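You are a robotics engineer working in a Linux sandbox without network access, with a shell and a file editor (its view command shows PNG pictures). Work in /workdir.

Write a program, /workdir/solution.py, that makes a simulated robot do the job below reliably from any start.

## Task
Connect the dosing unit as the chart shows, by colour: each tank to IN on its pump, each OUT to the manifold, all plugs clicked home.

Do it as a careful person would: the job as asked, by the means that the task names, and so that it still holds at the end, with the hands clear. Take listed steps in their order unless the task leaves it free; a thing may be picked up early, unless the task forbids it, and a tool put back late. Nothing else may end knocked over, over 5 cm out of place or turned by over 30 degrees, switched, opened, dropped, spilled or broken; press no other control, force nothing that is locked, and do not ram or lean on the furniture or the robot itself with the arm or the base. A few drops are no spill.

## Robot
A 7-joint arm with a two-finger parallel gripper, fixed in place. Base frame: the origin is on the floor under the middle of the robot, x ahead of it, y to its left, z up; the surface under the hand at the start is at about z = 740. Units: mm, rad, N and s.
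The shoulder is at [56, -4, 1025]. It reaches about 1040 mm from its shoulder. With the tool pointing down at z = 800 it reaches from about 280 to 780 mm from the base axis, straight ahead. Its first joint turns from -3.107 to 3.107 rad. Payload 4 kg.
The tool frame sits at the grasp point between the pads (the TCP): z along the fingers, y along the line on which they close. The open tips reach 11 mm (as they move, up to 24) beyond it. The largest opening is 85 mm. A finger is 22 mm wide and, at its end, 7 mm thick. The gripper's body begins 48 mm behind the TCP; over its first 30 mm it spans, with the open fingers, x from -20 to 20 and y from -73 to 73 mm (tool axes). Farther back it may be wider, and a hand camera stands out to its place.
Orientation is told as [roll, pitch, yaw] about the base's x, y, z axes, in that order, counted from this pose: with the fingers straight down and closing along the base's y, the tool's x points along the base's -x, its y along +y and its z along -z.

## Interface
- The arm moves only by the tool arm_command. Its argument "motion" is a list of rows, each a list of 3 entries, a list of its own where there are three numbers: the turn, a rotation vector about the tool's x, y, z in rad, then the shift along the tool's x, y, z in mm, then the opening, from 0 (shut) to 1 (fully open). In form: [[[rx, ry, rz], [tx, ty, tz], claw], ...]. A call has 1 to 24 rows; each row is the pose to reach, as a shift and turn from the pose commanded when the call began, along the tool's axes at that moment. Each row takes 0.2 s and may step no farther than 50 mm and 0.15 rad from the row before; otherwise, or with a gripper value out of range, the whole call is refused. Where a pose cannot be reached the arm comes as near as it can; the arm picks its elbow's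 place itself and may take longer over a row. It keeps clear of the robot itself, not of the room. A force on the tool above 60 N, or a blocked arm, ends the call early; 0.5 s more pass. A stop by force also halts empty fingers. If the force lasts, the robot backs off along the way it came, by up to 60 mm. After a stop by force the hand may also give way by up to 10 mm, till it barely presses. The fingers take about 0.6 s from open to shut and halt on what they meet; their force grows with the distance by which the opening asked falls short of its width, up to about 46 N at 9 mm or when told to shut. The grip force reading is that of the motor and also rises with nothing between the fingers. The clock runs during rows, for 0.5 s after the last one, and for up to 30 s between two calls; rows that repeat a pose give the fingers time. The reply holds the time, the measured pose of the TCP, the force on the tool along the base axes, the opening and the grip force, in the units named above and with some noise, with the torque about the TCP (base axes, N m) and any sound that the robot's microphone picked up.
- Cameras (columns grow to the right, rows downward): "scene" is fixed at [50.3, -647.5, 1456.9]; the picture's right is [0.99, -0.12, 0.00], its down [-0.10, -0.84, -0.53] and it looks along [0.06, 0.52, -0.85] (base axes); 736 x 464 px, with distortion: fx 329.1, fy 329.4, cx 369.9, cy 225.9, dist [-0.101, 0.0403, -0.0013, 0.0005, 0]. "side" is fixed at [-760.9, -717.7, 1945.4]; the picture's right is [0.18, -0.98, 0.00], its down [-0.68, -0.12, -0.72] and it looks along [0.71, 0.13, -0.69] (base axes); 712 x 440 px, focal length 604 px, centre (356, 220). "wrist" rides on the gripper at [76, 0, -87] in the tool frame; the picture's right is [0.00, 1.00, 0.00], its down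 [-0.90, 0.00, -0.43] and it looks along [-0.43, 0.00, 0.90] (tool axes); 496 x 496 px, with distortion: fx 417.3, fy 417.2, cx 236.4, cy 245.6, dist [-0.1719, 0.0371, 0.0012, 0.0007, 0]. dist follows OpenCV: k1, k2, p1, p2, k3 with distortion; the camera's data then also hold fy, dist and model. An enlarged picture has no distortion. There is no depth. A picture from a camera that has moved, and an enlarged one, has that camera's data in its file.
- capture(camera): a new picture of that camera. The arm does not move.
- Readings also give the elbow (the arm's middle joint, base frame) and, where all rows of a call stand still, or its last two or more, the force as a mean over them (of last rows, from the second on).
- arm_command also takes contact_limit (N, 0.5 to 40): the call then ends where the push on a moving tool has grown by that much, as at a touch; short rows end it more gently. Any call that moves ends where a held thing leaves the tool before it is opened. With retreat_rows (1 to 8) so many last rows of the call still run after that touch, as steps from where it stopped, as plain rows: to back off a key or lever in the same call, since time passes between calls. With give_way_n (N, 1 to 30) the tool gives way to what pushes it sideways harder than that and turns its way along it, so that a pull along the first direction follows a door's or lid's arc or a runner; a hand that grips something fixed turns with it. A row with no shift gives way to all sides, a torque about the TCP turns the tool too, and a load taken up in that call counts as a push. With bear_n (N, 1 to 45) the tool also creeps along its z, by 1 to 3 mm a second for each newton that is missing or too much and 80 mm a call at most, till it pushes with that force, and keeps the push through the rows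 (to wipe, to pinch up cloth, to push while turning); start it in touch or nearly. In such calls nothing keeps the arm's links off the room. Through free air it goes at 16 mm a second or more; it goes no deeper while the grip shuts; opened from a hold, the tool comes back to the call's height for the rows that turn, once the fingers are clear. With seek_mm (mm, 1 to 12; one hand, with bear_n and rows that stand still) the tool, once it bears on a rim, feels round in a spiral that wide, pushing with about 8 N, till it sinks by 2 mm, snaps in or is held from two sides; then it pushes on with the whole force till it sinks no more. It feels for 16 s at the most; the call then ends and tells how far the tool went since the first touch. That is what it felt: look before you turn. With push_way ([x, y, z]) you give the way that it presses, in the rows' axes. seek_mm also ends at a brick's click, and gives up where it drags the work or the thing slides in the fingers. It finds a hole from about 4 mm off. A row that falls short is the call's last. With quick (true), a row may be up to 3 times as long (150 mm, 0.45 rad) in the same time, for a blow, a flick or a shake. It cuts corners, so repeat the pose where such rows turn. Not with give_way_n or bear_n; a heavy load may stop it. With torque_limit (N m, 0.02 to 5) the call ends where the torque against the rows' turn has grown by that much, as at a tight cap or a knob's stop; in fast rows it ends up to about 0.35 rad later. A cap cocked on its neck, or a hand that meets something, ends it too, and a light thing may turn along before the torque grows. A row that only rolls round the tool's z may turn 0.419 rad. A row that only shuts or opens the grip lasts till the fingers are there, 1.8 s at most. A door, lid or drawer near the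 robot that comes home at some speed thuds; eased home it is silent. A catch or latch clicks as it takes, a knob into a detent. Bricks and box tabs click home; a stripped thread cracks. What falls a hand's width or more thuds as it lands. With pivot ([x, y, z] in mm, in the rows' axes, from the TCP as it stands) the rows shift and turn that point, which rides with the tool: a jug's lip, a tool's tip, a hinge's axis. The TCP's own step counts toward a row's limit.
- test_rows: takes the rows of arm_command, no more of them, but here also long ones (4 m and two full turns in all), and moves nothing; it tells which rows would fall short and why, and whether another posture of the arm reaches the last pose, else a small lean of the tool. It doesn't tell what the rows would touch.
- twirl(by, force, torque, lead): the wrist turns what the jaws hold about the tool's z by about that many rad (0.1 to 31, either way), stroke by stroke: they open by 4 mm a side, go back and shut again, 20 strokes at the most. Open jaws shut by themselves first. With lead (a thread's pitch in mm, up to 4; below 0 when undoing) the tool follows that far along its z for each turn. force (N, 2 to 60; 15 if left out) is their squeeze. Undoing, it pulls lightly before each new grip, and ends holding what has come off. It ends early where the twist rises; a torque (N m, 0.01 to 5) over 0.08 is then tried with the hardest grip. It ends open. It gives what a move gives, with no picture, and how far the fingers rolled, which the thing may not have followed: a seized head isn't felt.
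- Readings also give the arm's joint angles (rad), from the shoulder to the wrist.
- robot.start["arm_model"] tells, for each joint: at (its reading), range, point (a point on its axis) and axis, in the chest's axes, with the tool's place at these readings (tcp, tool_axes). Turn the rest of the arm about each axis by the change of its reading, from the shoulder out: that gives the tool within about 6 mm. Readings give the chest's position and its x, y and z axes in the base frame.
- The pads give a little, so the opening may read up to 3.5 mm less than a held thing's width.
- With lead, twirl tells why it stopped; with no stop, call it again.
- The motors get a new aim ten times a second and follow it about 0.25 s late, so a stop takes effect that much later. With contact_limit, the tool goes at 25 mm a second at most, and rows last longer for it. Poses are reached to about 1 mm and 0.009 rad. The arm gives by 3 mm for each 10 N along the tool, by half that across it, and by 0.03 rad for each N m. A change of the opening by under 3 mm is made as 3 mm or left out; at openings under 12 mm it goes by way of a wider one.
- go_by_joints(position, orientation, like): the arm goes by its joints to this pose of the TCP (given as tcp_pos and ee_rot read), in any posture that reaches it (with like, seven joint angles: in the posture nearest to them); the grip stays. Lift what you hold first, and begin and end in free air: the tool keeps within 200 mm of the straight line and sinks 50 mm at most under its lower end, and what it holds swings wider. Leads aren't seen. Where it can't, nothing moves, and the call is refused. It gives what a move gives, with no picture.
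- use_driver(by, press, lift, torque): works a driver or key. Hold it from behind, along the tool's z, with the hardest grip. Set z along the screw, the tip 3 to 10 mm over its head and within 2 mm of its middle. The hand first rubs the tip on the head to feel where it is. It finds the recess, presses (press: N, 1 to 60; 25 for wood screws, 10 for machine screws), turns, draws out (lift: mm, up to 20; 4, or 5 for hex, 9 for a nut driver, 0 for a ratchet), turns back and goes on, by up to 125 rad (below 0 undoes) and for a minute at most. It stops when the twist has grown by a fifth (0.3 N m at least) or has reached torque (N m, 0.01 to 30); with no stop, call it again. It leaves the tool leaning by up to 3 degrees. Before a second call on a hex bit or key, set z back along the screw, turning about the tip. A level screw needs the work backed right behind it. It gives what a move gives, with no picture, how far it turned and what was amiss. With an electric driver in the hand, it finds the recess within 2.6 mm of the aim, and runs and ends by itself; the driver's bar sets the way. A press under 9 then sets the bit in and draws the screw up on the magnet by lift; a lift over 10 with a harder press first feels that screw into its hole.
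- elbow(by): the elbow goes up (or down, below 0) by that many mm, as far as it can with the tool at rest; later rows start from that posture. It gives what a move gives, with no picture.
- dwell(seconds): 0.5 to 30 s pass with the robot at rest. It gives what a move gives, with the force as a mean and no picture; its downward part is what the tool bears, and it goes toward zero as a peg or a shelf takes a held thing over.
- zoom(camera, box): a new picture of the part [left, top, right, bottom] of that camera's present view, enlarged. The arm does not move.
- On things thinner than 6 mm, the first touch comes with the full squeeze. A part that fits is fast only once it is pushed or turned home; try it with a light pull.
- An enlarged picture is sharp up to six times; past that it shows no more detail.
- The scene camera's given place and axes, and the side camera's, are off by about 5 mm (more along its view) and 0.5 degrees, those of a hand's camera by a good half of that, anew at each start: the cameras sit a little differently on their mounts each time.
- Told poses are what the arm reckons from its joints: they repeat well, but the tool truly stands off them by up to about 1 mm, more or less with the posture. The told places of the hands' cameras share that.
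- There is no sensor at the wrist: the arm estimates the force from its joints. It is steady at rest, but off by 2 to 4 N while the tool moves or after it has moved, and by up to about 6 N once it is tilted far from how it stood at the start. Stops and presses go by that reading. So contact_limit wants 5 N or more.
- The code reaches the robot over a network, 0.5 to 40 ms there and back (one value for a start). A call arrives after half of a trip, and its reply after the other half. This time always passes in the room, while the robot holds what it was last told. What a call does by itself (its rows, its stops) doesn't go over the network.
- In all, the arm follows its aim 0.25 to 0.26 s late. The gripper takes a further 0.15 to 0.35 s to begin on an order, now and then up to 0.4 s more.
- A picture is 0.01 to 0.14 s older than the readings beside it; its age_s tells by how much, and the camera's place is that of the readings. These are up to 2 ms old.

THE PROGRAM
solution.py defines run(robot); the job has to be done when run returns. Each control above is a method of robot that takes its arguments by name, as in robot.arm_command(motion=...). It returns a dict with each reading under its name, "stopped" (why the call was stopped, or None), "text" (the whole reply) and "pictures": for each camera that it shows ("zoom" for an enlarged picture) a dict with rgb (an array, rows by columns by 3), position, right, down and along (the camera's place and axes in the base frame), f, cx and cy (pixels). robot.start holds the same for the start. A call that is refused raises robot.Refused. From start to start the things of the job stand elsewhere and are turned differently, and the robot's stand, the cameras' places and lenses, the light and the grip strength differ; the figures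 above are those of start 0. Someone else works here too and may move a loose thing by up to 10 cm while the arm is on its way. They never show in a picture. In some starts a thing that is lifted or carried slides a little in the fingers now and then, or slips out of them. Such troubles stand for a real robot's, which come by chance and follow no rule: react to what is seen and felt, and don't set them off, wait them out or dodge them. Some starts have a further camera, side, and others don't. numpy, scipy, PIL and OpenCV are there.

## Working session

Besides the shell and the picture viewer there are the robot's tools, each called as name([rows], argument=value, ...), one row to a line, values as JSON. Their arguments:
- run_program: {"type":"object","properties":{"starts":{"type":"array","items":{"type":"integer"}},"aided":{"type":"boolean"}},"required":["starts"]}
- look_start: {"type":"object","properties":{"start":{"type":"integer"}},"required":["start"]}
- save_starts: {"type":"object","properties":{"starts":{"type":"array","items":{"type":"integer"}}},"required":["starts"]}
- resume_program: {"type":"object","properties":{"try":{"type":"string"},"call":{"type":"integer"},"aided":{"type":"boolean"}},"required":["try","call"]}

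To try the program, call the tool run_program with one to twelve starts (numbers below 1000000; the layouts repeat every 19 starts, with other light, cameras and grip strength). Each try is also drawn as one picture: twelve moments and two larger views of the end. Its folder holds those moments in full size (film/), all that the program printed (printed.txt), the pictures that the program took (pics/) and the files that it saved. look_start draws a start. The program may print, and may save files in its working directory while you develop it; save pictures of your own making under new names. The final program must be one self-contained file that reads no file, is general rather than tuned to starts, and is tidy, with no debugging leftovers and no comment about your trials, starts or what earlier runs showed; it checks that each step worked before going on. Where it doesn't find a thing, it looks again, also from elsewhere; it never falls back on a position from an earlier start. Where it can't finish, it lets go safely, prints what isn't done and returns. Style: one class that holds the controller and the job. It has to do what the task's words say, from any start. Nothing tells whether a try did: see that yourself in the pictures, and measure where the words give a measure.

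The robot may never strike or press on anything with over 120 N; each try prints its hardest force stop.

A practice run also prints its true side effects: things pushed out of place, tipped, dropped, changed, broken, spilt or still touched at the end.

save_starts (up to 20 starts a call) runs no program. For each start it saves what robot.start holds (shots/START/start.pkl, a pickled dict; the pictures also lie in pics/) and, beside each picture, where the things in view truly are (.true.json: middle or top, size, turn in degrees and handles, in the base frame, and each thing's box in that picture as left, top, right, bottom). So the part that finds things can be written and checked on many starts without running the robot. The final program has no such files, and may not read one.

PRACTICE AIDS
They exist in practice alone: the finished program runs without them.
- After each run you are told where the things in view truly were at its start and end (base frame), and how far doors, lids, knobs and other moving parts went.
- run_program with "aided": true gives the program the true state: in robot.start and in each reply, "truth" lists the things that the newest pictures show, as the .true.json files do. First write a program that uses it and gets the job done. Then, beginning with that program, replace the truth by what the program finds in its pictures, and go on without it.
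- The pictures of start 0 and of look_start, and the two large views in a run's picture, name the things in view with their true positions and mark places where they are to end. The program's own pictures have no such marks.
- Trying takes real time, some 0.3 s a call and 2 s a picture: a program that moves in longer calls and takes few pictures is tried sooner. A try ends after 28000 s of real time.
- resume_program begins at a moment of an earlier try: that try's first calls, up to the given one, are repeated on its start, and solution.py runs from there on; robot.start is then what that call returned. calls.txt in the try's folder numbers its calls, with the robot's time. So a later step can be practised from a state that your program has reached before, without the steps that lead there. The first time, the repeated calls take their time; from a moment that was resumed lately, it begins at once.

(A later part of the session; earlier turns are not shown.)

```bash
cd /workdir && wc -l src/*.py && cat src/a_head.py src/b_arm.py
```

```text
  171 src/a_head.py
  366 src/b_arm.py
  269 src/c_unit.py
  326 src/d_see.py
  262 src/e_job.py
  206 src/f_lay.py
  162 src/g_job.py
    4 src/z_run.py
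 1766 total
"""Connects the six hoses of the dosing unit, by colour: tank to IN, OUT to the manifold.

All seeing is done with the wrist camera. Lengths are in mm, angles in rad, points in the base
frame. "Unit coordinates" are (along the row of sockets, out from their face, up from the bench).
"""
import heapq
from contextlib import suppress
from dataclasses import dataclass, replace

import cv2
import numpy as np
from scipy.ndimage import map_coordinates
from scipy.optimize import least_squares
from scipy.spatial.distance import cdist
from scipy.spatial.transform import Rotation

UP = np.array([0.0, 0.0, 1.0])
DOWN_POSE = np.diag([-1.0, 1.0, -1.0])
FULL_OPENING = 85.0
SWIVELS = np.radians(np.arange(-60.0, 61.0, 5.0))
STAND_POLE = np.array([-58.0, 165.0])
# The range of joints 2 to 4 within which the arm is drawn in and high.
RAISED_ARM = ([0.15, -0.5, 0.6], [0.6, 0.5, 1.4])
# How the arm yields: its joints (rad per N mm), the tool along its axes (mm per N) and about them.
JOINT_GIVE, TOOL_GIVE, TWIST_GIVE = 1e-6, (0.2, 0.2, 0.3), 2.5e-5

COLOURS = ("yellow", "blue", "green")
HUES = np.array([53.0, 215.0, 122.0], np.float32)
HUE_WIDTHS = np.array([20.0, 28.0, 40.0], np.float32)
SATURATIONS = np.array([0.82, 0.75, 0.68], np.float32)

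ROLES = ("tank", "IN", "OUT", "manifold")
BENCH_GUESS = 740.0
# How far the bench reaches out from the unit's face, and beyond its last sockets.
BENCH_DEPTH, BENCH_BEYOND = 345.0, 300.0
SOCKET_HEIGHT = 45.0
RING_RADII = (7.2, 12.2)

# A plug is a coloured barrel with a nipple ahead of it and a white collar behind it.
BARREL_RADIUS, BARREL_HALF = 8.0, 14.0
NIPPLE_LENGTH, COLLAR_LENGTH, COLLAR_RADIUS = 14.0, 10.0, 5.4
HOSE_RADIUS, HOSE_LENGTH = 3.0, 402.0
# Left alone, a hose lies in a U of this width; held by its middle, it hangs this far.
HOSE_WIDTH, HANGING_LENGTH = 90.0, 225.0
TRACE_STEP = 5.0

# A plug is taken with the hand leaning, so that the hand later stays clear of the unit. The
# fingers' lowest corner then lies behind and under the barrel's middle.
LEAN, GRIP_BACK, GRIP_LOW = np.radians(32.0), 11.0, 7.3
FINGER_HALF, FINGER_THICKNESS = 11.0, 7.0
BARREL_OPENING, HOSE_OPENING = 23.0, 16.0
CARRY_HEIGHT, APPROACH_HEIGHT = 82.0, 75.0
PUSH_FORCES, SEAT_TOLERANCE = (10, 15, 20, 25, 30, 35, 40, 45), 2.8
ROCKING = np.array([0.04, 0.0, 0.02])

# Hoses wait in slanting lanes on the bench: where the first begins, their width and their slant.
FIRST_LANE, LANE_WIDTH, LANE_SLANT = 135.0, 150.0, 0.6
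MOST_STEPS, MOST_FAILURES = 90, 7

# The map of the bench, in unit coordinates: its corner, its size in cells, and a cell's width.
MAP_CORNER, MAP_SHAPE, MAP_CELL = np.array([-300.0, 0.0]), (250, 660), 2.0


class Trouble(Exception):
    """A step did not work out; the job can go on from a fresh look."""


@dataclass(eq=False)
class Socket:
    colour: int
    role: str
    place: np.ndarray
    filled: bool = False
    home: bool = False
    presses: int = 0
    partner: "Socket" = None

    def __str__(self):
        return f"{COLOURS[self.colour]} {self.role}"


@dataclass(eq=False)
class Plug:
    colour: int
    centre: np.ndarray
    axis: np.ndarray
    score: float = 0.0
    hose: np.ndarray = None
    covered: np.ndarray = None
    mate: object = None

    @property
    def yaw(self):
        return np.arctan2(self.axis[1], self.axis[0])

    @property
    def tail(self):
        return self.centre - (BARREL_HALF + COLLAR_LENGTH) * self.axis


@dataclass(eq=False)
class Link:
    """Two sockets to be joined, the side of the unit that they lie toward (-1 or 1), the bounds of
    their hose's lane, and the pose in which its inner plug waits there."""
    inner: Socket
    outer: Socket
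    side: float
    lane: tuple
    berth: Plug
    moves: int = 0
    drags: int = 0

    @property
    def ends_in(self):
        return self.inner.filled + self.outer.filled


@dataclass(eq=False)
class Grip:
    place: np.ndarray
    axes: np.ndarray
    opening: float
    width: float


def unit(v):
    return v / np.maximum(np.linalg.norm(v, axis=-1, keepdims=True), 1e-9)


def wrap(angle):
    return (angle + np.pi) % (2 * np.pi) - np.pi


def heading(yaw, pitch=0.0):
    return np.stack([np.cos(yaw) * np.cos(pitch), np.sin(yaw) * np.cos(pitch),
                     np.sin(pitch) + 0 * yaw], -1)


def turn(axis, angle):
    """Rotation matrices about x, y or z (axis 0, 1 or 2)."""
    angle = np.asarray(angle, float)
    i, j = (axis + 1) % 3, (axis + 2) % 3
    m = np.zeros(angle.shape + (3, 3))
    m[..., axis, axis] = 1
    m[..., i, i] = m[..., j, j] = np.cos(angle)
    m[..., j, i] = np.sin(angle)
    m[..., i, j] = -np.sin(angle)
    return m


def hand_axes(yaw, lean):
    """Tool axes with the fingers leaning from straight down toward yaw, the camera behind."""
    return turn(2, yaw) @ turn(1, -lean) @ DOWN_POSE


def resting_hose(lengths, side):
    """Points of a hose in its resting shape, so far along it from its first plug, and its heading
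    there toward that plug. The plug lies at the origin along x, the other on its right for side 1."""
    radius = HOSE_WIDTH / 2
    leg = (HOSE_LENGTH - np.pi * radius) / 2
    angles = np.clip((lengths - leg) / radius, 0, np.pi)
    back = np.minimum(np.minimum(lengths, HOSE_LENGTH - lengths), leg) + radius * np.sin(angles)
    return (np.column_stack([-back - BARREL_HALF - COLLAR_LENGTH, side * radius * (np.cos(angles) - 1), 0 * back]),
            side * angles)


def sample(image, pixels):
    """Values of a one-channel image at (column, row) places; 0 outside it."""
    return map_coordinates(image, [pixels[..., 1], pixels[..., 0]], order=1)


class DosingJob:
    """Controller and job."""

    def __init__(self, robot):
        self.robot = robot
        self.state = robot.start
        self.aim = self.pose()
        self.opening = FULL_OPENING
        self.sounds = []
        self.bench = BENCH_GUESS
        self.sockets = []
        self.origin = self.unit_axes = self.inward = self.facing = self.middle = None
        self.camera_error = np.zeros(6)
        self.setbacks = []
        self.doubtful = []
        self.links = []
        self.expected = []
        self.checked = False
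        self.read_arm_model()
        self.read_camera()

    # ------------------------------------------------------------------ kinematics

    def read_arm_model(self):
        """Brings the arm's joint axes to the base frame, with all joints at zero."""
        model = self.state["arm_model"]
        chest = np.array(self.state["chest axes"]).T
        origin = np.array(self.state["chest position"])
        self.low, self.high = np.array(model["range"]).T
        self.pivots = np.array(model["point"]) @ chest.T + origin
        self.axes = unit(np.array(model["axis"]) @ chest.T)
        self.home = chest @ model["tcp"] + origin, chest @ np.array(model["tool_axes"]).T
        place, axes, self.pivots, self.axes = self.forward(-np.array(model["at"]))
        self.home = place, axes
        self.shoulder = np.append(self.pivots[0, :2], self.pivots[1, 2])
        self.lengths = np.diff([*self.pivots[1::2, 2], place[2]])

    def forward(self, joints):
        """TCP, tool axes, and a point and the direction of each joint's axis."""
        rotation, shift, points, axes = np.eye(3), np.zeros(3), [], []
        for point, axis, angle in zip(self.pivots, self.axes, joints):
            points.append(rotation @ point + shift)
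            axes.append(rotation @ axis)
            step = cv2.Rodrigues(axis * angle)[0]
            shift = shift + rotation @ (point - step @ point)
            rotation = rotation @ step
        return (rotation @ self.home[0] + shift, rotation @ self.home[1],
                np.array(points), np.array(axes))

    def postures(self, place, axes):
        """Joint angles for each elbow swivel and both wrist flips, and what each costs."""
        upper, fore, hand = self.lengths
        reach = place - hand * axes[:, 2] - self.shoulder
        span = np.linalg.norm(reach)
        ahead = reach / span
        left = unit(np.cross(UP, ahead))
        along = (upper ** 2 - fore ** 2 + span ** 2) / (2 * span)
        out = np.sqrt(max(upper ** 2 - along ** 2, 1.0))
        elbow = along * ahead + out * (np.outer(np.cos(SWIVELS), np.cross(ahead, left))
                                       + np.outer(np.sin(SWIVELS), left))
        q1, q2 = np.arctan2(elbow[:, 1], elbow[:, 0]), np.arccos(unit(elbow)[:, 2])
        frame = turn(2, q1) @ turn(1, q2)
        forearm = np.einsum("nji,nj->ni", frame, unit(reach - elbow))
        q3 = -np.arctan2(forearm[:, 1], forearm[:, 0])
        q4 = np.arccos(np.clip(forearm[:, 2], -1, 1))
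        frame = frame @ turn(2, -q3) @ turn(1, q4)
        wrist = frame.transpose(0, 2, 1) @ axes @ self.home[1].T
        q5 = -np.arctan2(wrist[:, 1, 2], wrist[:, 0, 2])
        q6 = np.arccos(np.clip(wrist[:, 2, 2], -1, 1))
        q7 = -np.arctan2(wrist[:, 2, 1], -wrist[:, 2, 0])
        joints = wrap(np.vstack([np.stack([q1, q2, q3, q4, q5, q6, q7], 1),
                                 np.stack([q1, q2, q3, q4, q5 + np.pi, -q6, q7 + np.pi], 1)]))
        margin = np.minimum(joints - self.low, self.high - joints) * [1, 1, 1, 4, 1, 1, 1]
        bend = np.abs(joints[:, 5])
        elbow = np.tile(elbow + self.shoulder, (2, 1))
        pole = np.linalg.norm(elbow[:, :2] - STAND_POLE, axis=1)
        cost = (1.5 * np.tile(SWIVELS, 2) ** 2 + 8 * (np.maximum(0, 0.5 - margin) ** 2).sum(1)
< truncated lines 300-308 >
... way from start to end, without the first."""
        twist = Rotation.from_matrix(start[1].T @ end[1]).as_rotvec()
        shift = end[0] - start[0]
        count = int(max(np.linalg.norm(shift) / 50, np.linalg.norm(twist) / 0.25)) + 1
        return [(start[0] + part * shift, start[1] @ cv2.Rodrigues(part * twist)[0])
                for part in np.arange(1, count + 1) / count]

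    def plan(self, poses, first=None, pull=0.0):
        """Smoothly joined postures through the poses, as (cost, joints at each pose, whole way).

        With first, the way begins in that posture; with pull, near the present one. None if no
        such way exists.
        """
        way, marks = [poses[0]], [0]
        for start, end in zip(poses, poses[1:]):
            way += self.between(start, end)
            marks.append(len(way) - 1)
        if first is None:
            joints, total = self.postures(*way[0])
            total = total + pull * np.abs(joints - self.joints()).sum(1)
        else:
            joints, total = np.array([first]), np.zeros(1)
        layers, links = [joints], []
        for pose in way[1:]:
            joints, cost = self.postures(*pose)
            step = np.abs(joints[:, None] - layers[-1][None])
            options = total + np.where(step.max(2) < 0.8, (step ** 2).sum(2), np.inf)
            links.append(options.argmin(1))
            total = options.min(1) + cost * 3 / len(way)
            layers.append(joints)
            if not np.isfinite(total).any():
                return None
        if not np.isfinite(total).any():
            return None
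        picks = [total.argmin()]
        for link in reversed(links):
            picks.append(link[picks[-1]])
        chain = [layer[pick] for layer, pick in zip(layers, reversed(picks))]
        return total.min(), [chain[mark] for mark in marks], list(zip(way, chain))

    def solve(self, place, axes, joints):
        """Polishes nearly right joint angles so that they give the pose exactly."""
        for _ in range(4):
            at, facing, points, spins = self.forward(joints)
            error = np.append((place - at) / 300, Rotation.from_matrix(axes @ facing.T).as_rotvec())
            jacobian = np.vstack([np.cross(spins, at - points).T / 300, spins.T])
            joints = joints + jacobian.T @ np.linalg.solve(
                jacobian @ jacobian.T + 1e-4 * np.eye(6), error)
        return joints

    def stretched(self, place, axes):
        """The pose, with the fingers leaning away from the shoulder as far as the arm's reach demands."""
        hinge = unit(np.cross(place - self.shoulder, UP))
        for lean in np.arange(0.0, 1.1, 0.05):
            leaning = cv2.Rodrigues(lean * hinge)[0] @ axes
            if np.linalg.norm(place - self.lengths[2] * leaning[:, 2] - self.shoulder) < self.lengths[:2].sum() - 35:
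                break
        return place, leaning

    def loaded(self, pose, point, force):
        """The pose to command so that the yielding arm stands at the given one while it exerts a
        force at a point of the tool frame."""
        place, axes = pose
        at, _, points, spins = self.forward(self.joints())
        jacobian = np.vstack([np.cross(spins, at - points).T, spins.T])
        give = JOINT_GIVE * jacobian @ jacobian.T
        give[:3, :3] += axes @ np.diag(TOOL_GIVE) @ axes.T
        give[3:, 3:] += TWIST_GIVE * np.eye(3)
        offset = give @ np.append(force, np.cross(axes @ point, force))
        return place + offset[:3], cv2.Rodrigues(offset[3:])[0] @ axes

    # ------------------------------------------------------------------ obstacles

    @staticmethod
    def tip_length(opening):
        """How far the finger tips reach beyond the TCP."""
        return 24.0 - 57.0 + np.sqrt(57.0 ** 2 - (opening / 2 - 6.0) ** 2)

    def hand_points(self, opening):
        """Points on the surface of the hand and wrist, in the tool frame."""
        tip, gap = self.tip_length(opening), opening / 2
        sections = [(tip, 11, gap, gap + 7), (tip - 12, 11, gap, gap + 8),
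                    (tip - 24, 11, gap, gap + 14), (tip - 36, 12, gap, gap + 20),
                    (tip - 46, 17, gap, gap + 26), (tip - 58, 19, 0, gap / 2 + 48),
                    (-48, 20, 0, gap / 4 + 63), (-62, 20, 0, gap / 4 + 63),
                    (-78, 20, 0, gap / 4 + 63)]
        points = [(x * wide, side * y, z) for z, wide, inner, outer in sections
                  for x in (-1, 0, 1) for side in (-1, 1) for y in np.linspace(inner, outer, 3)]
        points += [(radius * np.cos(a), radius * np.sin(a), z)
                   for z, radius in ((-80, 38), (-105, 39), (-135, 40), (-170, 45), (-220, 45),
                                     (-270, 47), (-320, 50))
                   for a in np.arange(12) * np.pi / 6]
        for xs, wide, zs in (((-54, -38), 20, (-88, -110, -135)), ((62, 102), 17, (-75, -115)),
                             ((50, 86), 47, (-140, -190))):
            points += [(x, y, z) for x in xs for y in (-wide, 0, wide) for z in zs]
        return np.array(points, float)

    def to_unit(self, points):
        return (points - np.append(self.origin, self.bench)) @ self.unit_axes

    def from_unit(self, along, out, height):
        return np.append(self.origin, self.bench) + self.unit_axes @ [along, out, height]

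    def obstacles(self):
        """The unit, the things behind it and the seated plugs, as boxes in unit coordinates."""
        at = {role: sorted(self.to_unit(s.place)[0] for s in self.sockets if s.role == role)
              for role in ROLES}
        tanks, manifold = at["tank"], at["manifold"]
        boxes = [(tanks[0] - 60, manifold[-1] + 40, 0, 0, 135),
                 (tanks[0] - 60, at["OUT"][-1] + 35, 0, 0, 220),
                 (tanks[0] - 60, tanks[-1] + 55, 9, 0, 26),
                 (tanks[0] - 60, tanks[-1] + 55, 4, 125, 155),
                 (tanks[0] - 400, tanks[0], -40, 0, 160),
                 (at["OUT"][-1], manifold[-1] + 500, -30, 0, 200),
                 (at["IN"][-1], manifold[-1] + 500, -80, 0, 400)]
        for pair in zip(at["IN"], at["OUT"]):
            middle = np.mean(pair)
            boxes += [(middle - 36, middle + 36, 18, 80, 151), (middle - 28, middle + 28, 22, 92, 138)]
        for socket in self.sockets:
            if socket.filled:
                along = self.to_unit(socket.place)[0]
                boxes.append((along - 8, along + 8, 40, SOCKET_HEIGHT - 8, SOCKET_HEIGHT + 8))
        boxes = np.array(boxes, float)
        back = np.where(boxes[:, 3] == SOCKET_HEIGHT - 8, 0.0, -600.0)
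        return np.stack([boxes[:, 0], back, boxes[:, 3]], 1), boxes[:, [1, 2, 4]]

    def clearance(self, points, boxes=None):
        """How far the nearest of the points (last but one axis) stays from any obstacle."""
        if not self.sockets:
            return (points[..., 2] - self.bench - 230).min(-1)
        low, high = boxes or self.obstacles()
        local = self.to_unit(points)[..., None, :]
        return np.maximum(low - local, local - high).max(-1).min((-1, -2))

    def swing_is_clear(self, start, end, floor):
        """Whether the hand stays clear, and over the floor height, on a straight joint move."""
        shape = self.hand_points(self.opening)
        frames = [self.forward(start + part * (end - start))
                  for part in np.linspace(0, 1, int(np.abs(end - start).max() / 0.06) + 3)]
        hands = np.array([shape @ axes.T + place for place, axes, _, _ in frames])
        gaps, lows = self.clearance(hands), hands[..., 2].min(1)
        pole = min(np.linalg.norm(points[3, :2] - STAND_POLE) for _, _, points, _ in frames)
        return (gaps.min() > min(25.0, gaps[0] - 2, gaps[-1] - 2) and pole > 120
                and lows.min() > min(floor, lows[0] - 3, lows[-1] - 3))

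    # ------------------------------------------------------------------ moving

    def pose(self):
        return (np.array(self.state["tcp_pos"], float),
                Rotation.from_euler("xyz", self.state["ee_rot"]).as_matrix() @ DOWN_POSE)

    def joints(self):
        return np.array(self.state["joint angles"], float)

    def take(self, reply, aim):
        """Keeps a reply, the sounds in it, and the pose that is commanded after it."""
        self.state = reply
        if reply.get("heard"):
            self.sounds.append(str(reply["heard"]))
        reached = self.pose()
        settled = aim and not reply["stopped"] and np.linalg.norm(reached[0] - aim[0]) < 3
        self.aim = aim if settled else reached
        return reply

    def swing(self, place, axes, joints):
        """One move by the joints into the given posture. If that is refused, a long move is made
        in parts and a short one by rows."""
        angles = Rotation.from_matrix(axes @ DOWN_POSE).as_euler("xyz")
        try:
            reply = self.robot.go_by_joints(position=place.tolist(), orientation=angles.tolist(),
                                            like=joints.tolist())
        except self.robot.Refused:
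            here = self.joints()
            move = self.swing if np.abs(joints - here).max() > 1.0 else lambda p, r, _: self.slide(p, r)
            for via in (here + (joints - here) / 3, here + (joints - here) * 2 / 3):
                move(*self.forward(via)[:2], via)
            move(place, axes, joints)
            reply = self.state
        if self.take(reply, (place, axes))["stopped"] or np.linalg.norm(self.pose()[0] - place) > 15:
            raise Trouble(f"a move fell short: {reply['stopped']}")

    def follow(self, way, slack):
        """Goes along a planned way in as few joint moves as keep the TCP within slack of it."""
        places = np.array([pose[0] for pose, _ in way])
        starts, legs = places[:-1], np.diff(places, axis=0)
        done = 0
        while done < len(way) - 1:
            here = self.joints()
            for goal in range(len(way) - 1, done, -1):
                pose, joints = way[goal]
                joints = self.solve(*pose, joints)
                track = np.array([self.forward(here + part * (joints - here))[0]
                                  for part in np.linspace(0.1, 0.9, 7)])[:, None] - starts
                share = np.clip((track * legs).sum(2) / ((legs ** 2).sum(1) + 1e-6), 0, 1)
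                stray = np.linalg.norm(track - share[..., None] * legs, axis=2).min(1).max()
                if stray < slack and self.swing_is_clear(here, joints, self.bench + 70):
                    break
            self.swing(*pose, joints)
            done = goal

    def travel(self, place, axes, joints=None):
        """Takes the empty hand through free air to a pose, by way of high poses if need be."""
        if joints is None:
            options, cost = self.postures(place, axes)
            if not np.isfinite(cost).any():
                raise Trouble("a pose is out of reach")
            joints = options[np.argmin(cost + 0.4 * np.abs(options - self.joints()).sum(1))]
        goal = self.solve(place, axes, joints)
        floor = self.bench + 80
        if self.swing_is_clear(self.joints(), goal, floor):
            return self.swing(place, axes, goal)
        direct = self.plan([(place, axes), self.pose()], first=joints)
        if direct and np.abs(direct[1][-1] - self.joints()).max() < 0.8:
            shape = self.hand_points(self.opening)
            gaps = self.clearance(np.array([shape @ r.T + p for (p, r), _ in direct[2]]))
            if gaps.min() > min(25.0, gaps[0] - 2, gaps[-1] - 2):
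                return self.follow(direct[2][::-1], 15.0)
        ends = (self.pose(), self.joints()), ((place, axes), joints)
        climbs = [[self.climb(*end, height) or [end] for end in ends] for height in (200, 280, 360)]
        random = np.random.default_rng(0)
        for shares in [()] + [(0.5,)] * 6 + [(0.0, 1.0), (0.25, 0.75)] * 6:
            for rise, fall in climbs:
                first, last = rise[-1][1], self.solve(*fall[-1][0], fall[-1][1])
                vias = [first + share * (last - first) for share in shares]
                for via in vias:
                    via[1:4] = random.uniform(*RAISED_ARM)
                chain = [first, *vias, last]
                if all(self.swing_is_clear(a, b, floor + 40) for a, b in zip(chain, chain[1:])):
                    self.follow(rise, 20.0)
                    for via in vias:
                        self.swing(*self.forward(via)[:2], via)
                    self.swing(*fall[-1][0], last)
                    return self.follow(fall[::-1], 20.0)
        raise Trouble("found no free way for the arm")

    def climb(self, pose, joints, height):
        """A planned way from a posture up to a height over the bench, away from the unit."""
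        place, axes = pose
        top = np.append(place[:2], max(place[2], self.bench + height))
        if self.sockets:
            top = top + self.unit_axes[:, 1] * max(0.0, 90 - self.to_unit(top)[1])
        upright = hand_axes(np.arctan2(-axes[0, 1], axes[1, 1]), 0.0)
        for facing in (axes, upright):
            found = self.plan([pose, (top, facing)], first=joints)
            if found:
                return found[2]
        return None

    def slide(self, place, axes=None, step=30.0, **options):
        """A short straight move of the TCP."""
        start, facing = self.aim
        axes = facing if axes is None else axes
        shift = facing.T @ (place - start)
        twist = Rotation.from_matrix(facing.T @ axes).as_rotvec()
        count = min(24, int(max(np.linalg.norm(shift) / step, np.linalg.norm(twist) / 0.1)) + 1)
        rows = [[(twist * part).tolist(), (shift * part).tolist(), self.opening / FULL_OPENING]
                for part in np.arange(1, count + 1) / count]
        return self.take(self.robot.arm_command(motion=rows, **options), (place, axes))

    def pull(self, place, axes):
        """A slow straight move with something held, which ends if that is caught."""
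        if self.slide(place, axes, step=15, contact_limit=16)["stopped"]:
            raise Trouble(f"a hose is caught or lost: {self.state['stopped']}")

    def drive(self, poses):
        """Commands the poses, one a row, however far the hand falls short of them."""
        start, facing = self.aim
        rows = [[Rotation.from_matrix(facing.T @ axes).as_rotvec().tolist(), (facing.T @ (place - start)).tolist(),
                 self.opening / FULL_OPENING] for place, axes in poses]
        if self.take(self.robot.arm_command(motion=rows), None)["stopped"]:
            raise Trouble(f"a push stopped: {self.state['stopped']}")
        self.aim = poses[-1]

    def set_opening(self, opening):
        """Opens or shuts the fingers and gives the width that they reach."""
        self.opening = float(opening)
        return self.slide(self.aim[0])["grip_width"]

    def settle(self, seconds=0.5):
        self.take(self.robot.dwell(seconds=seconds), self.aim)
```

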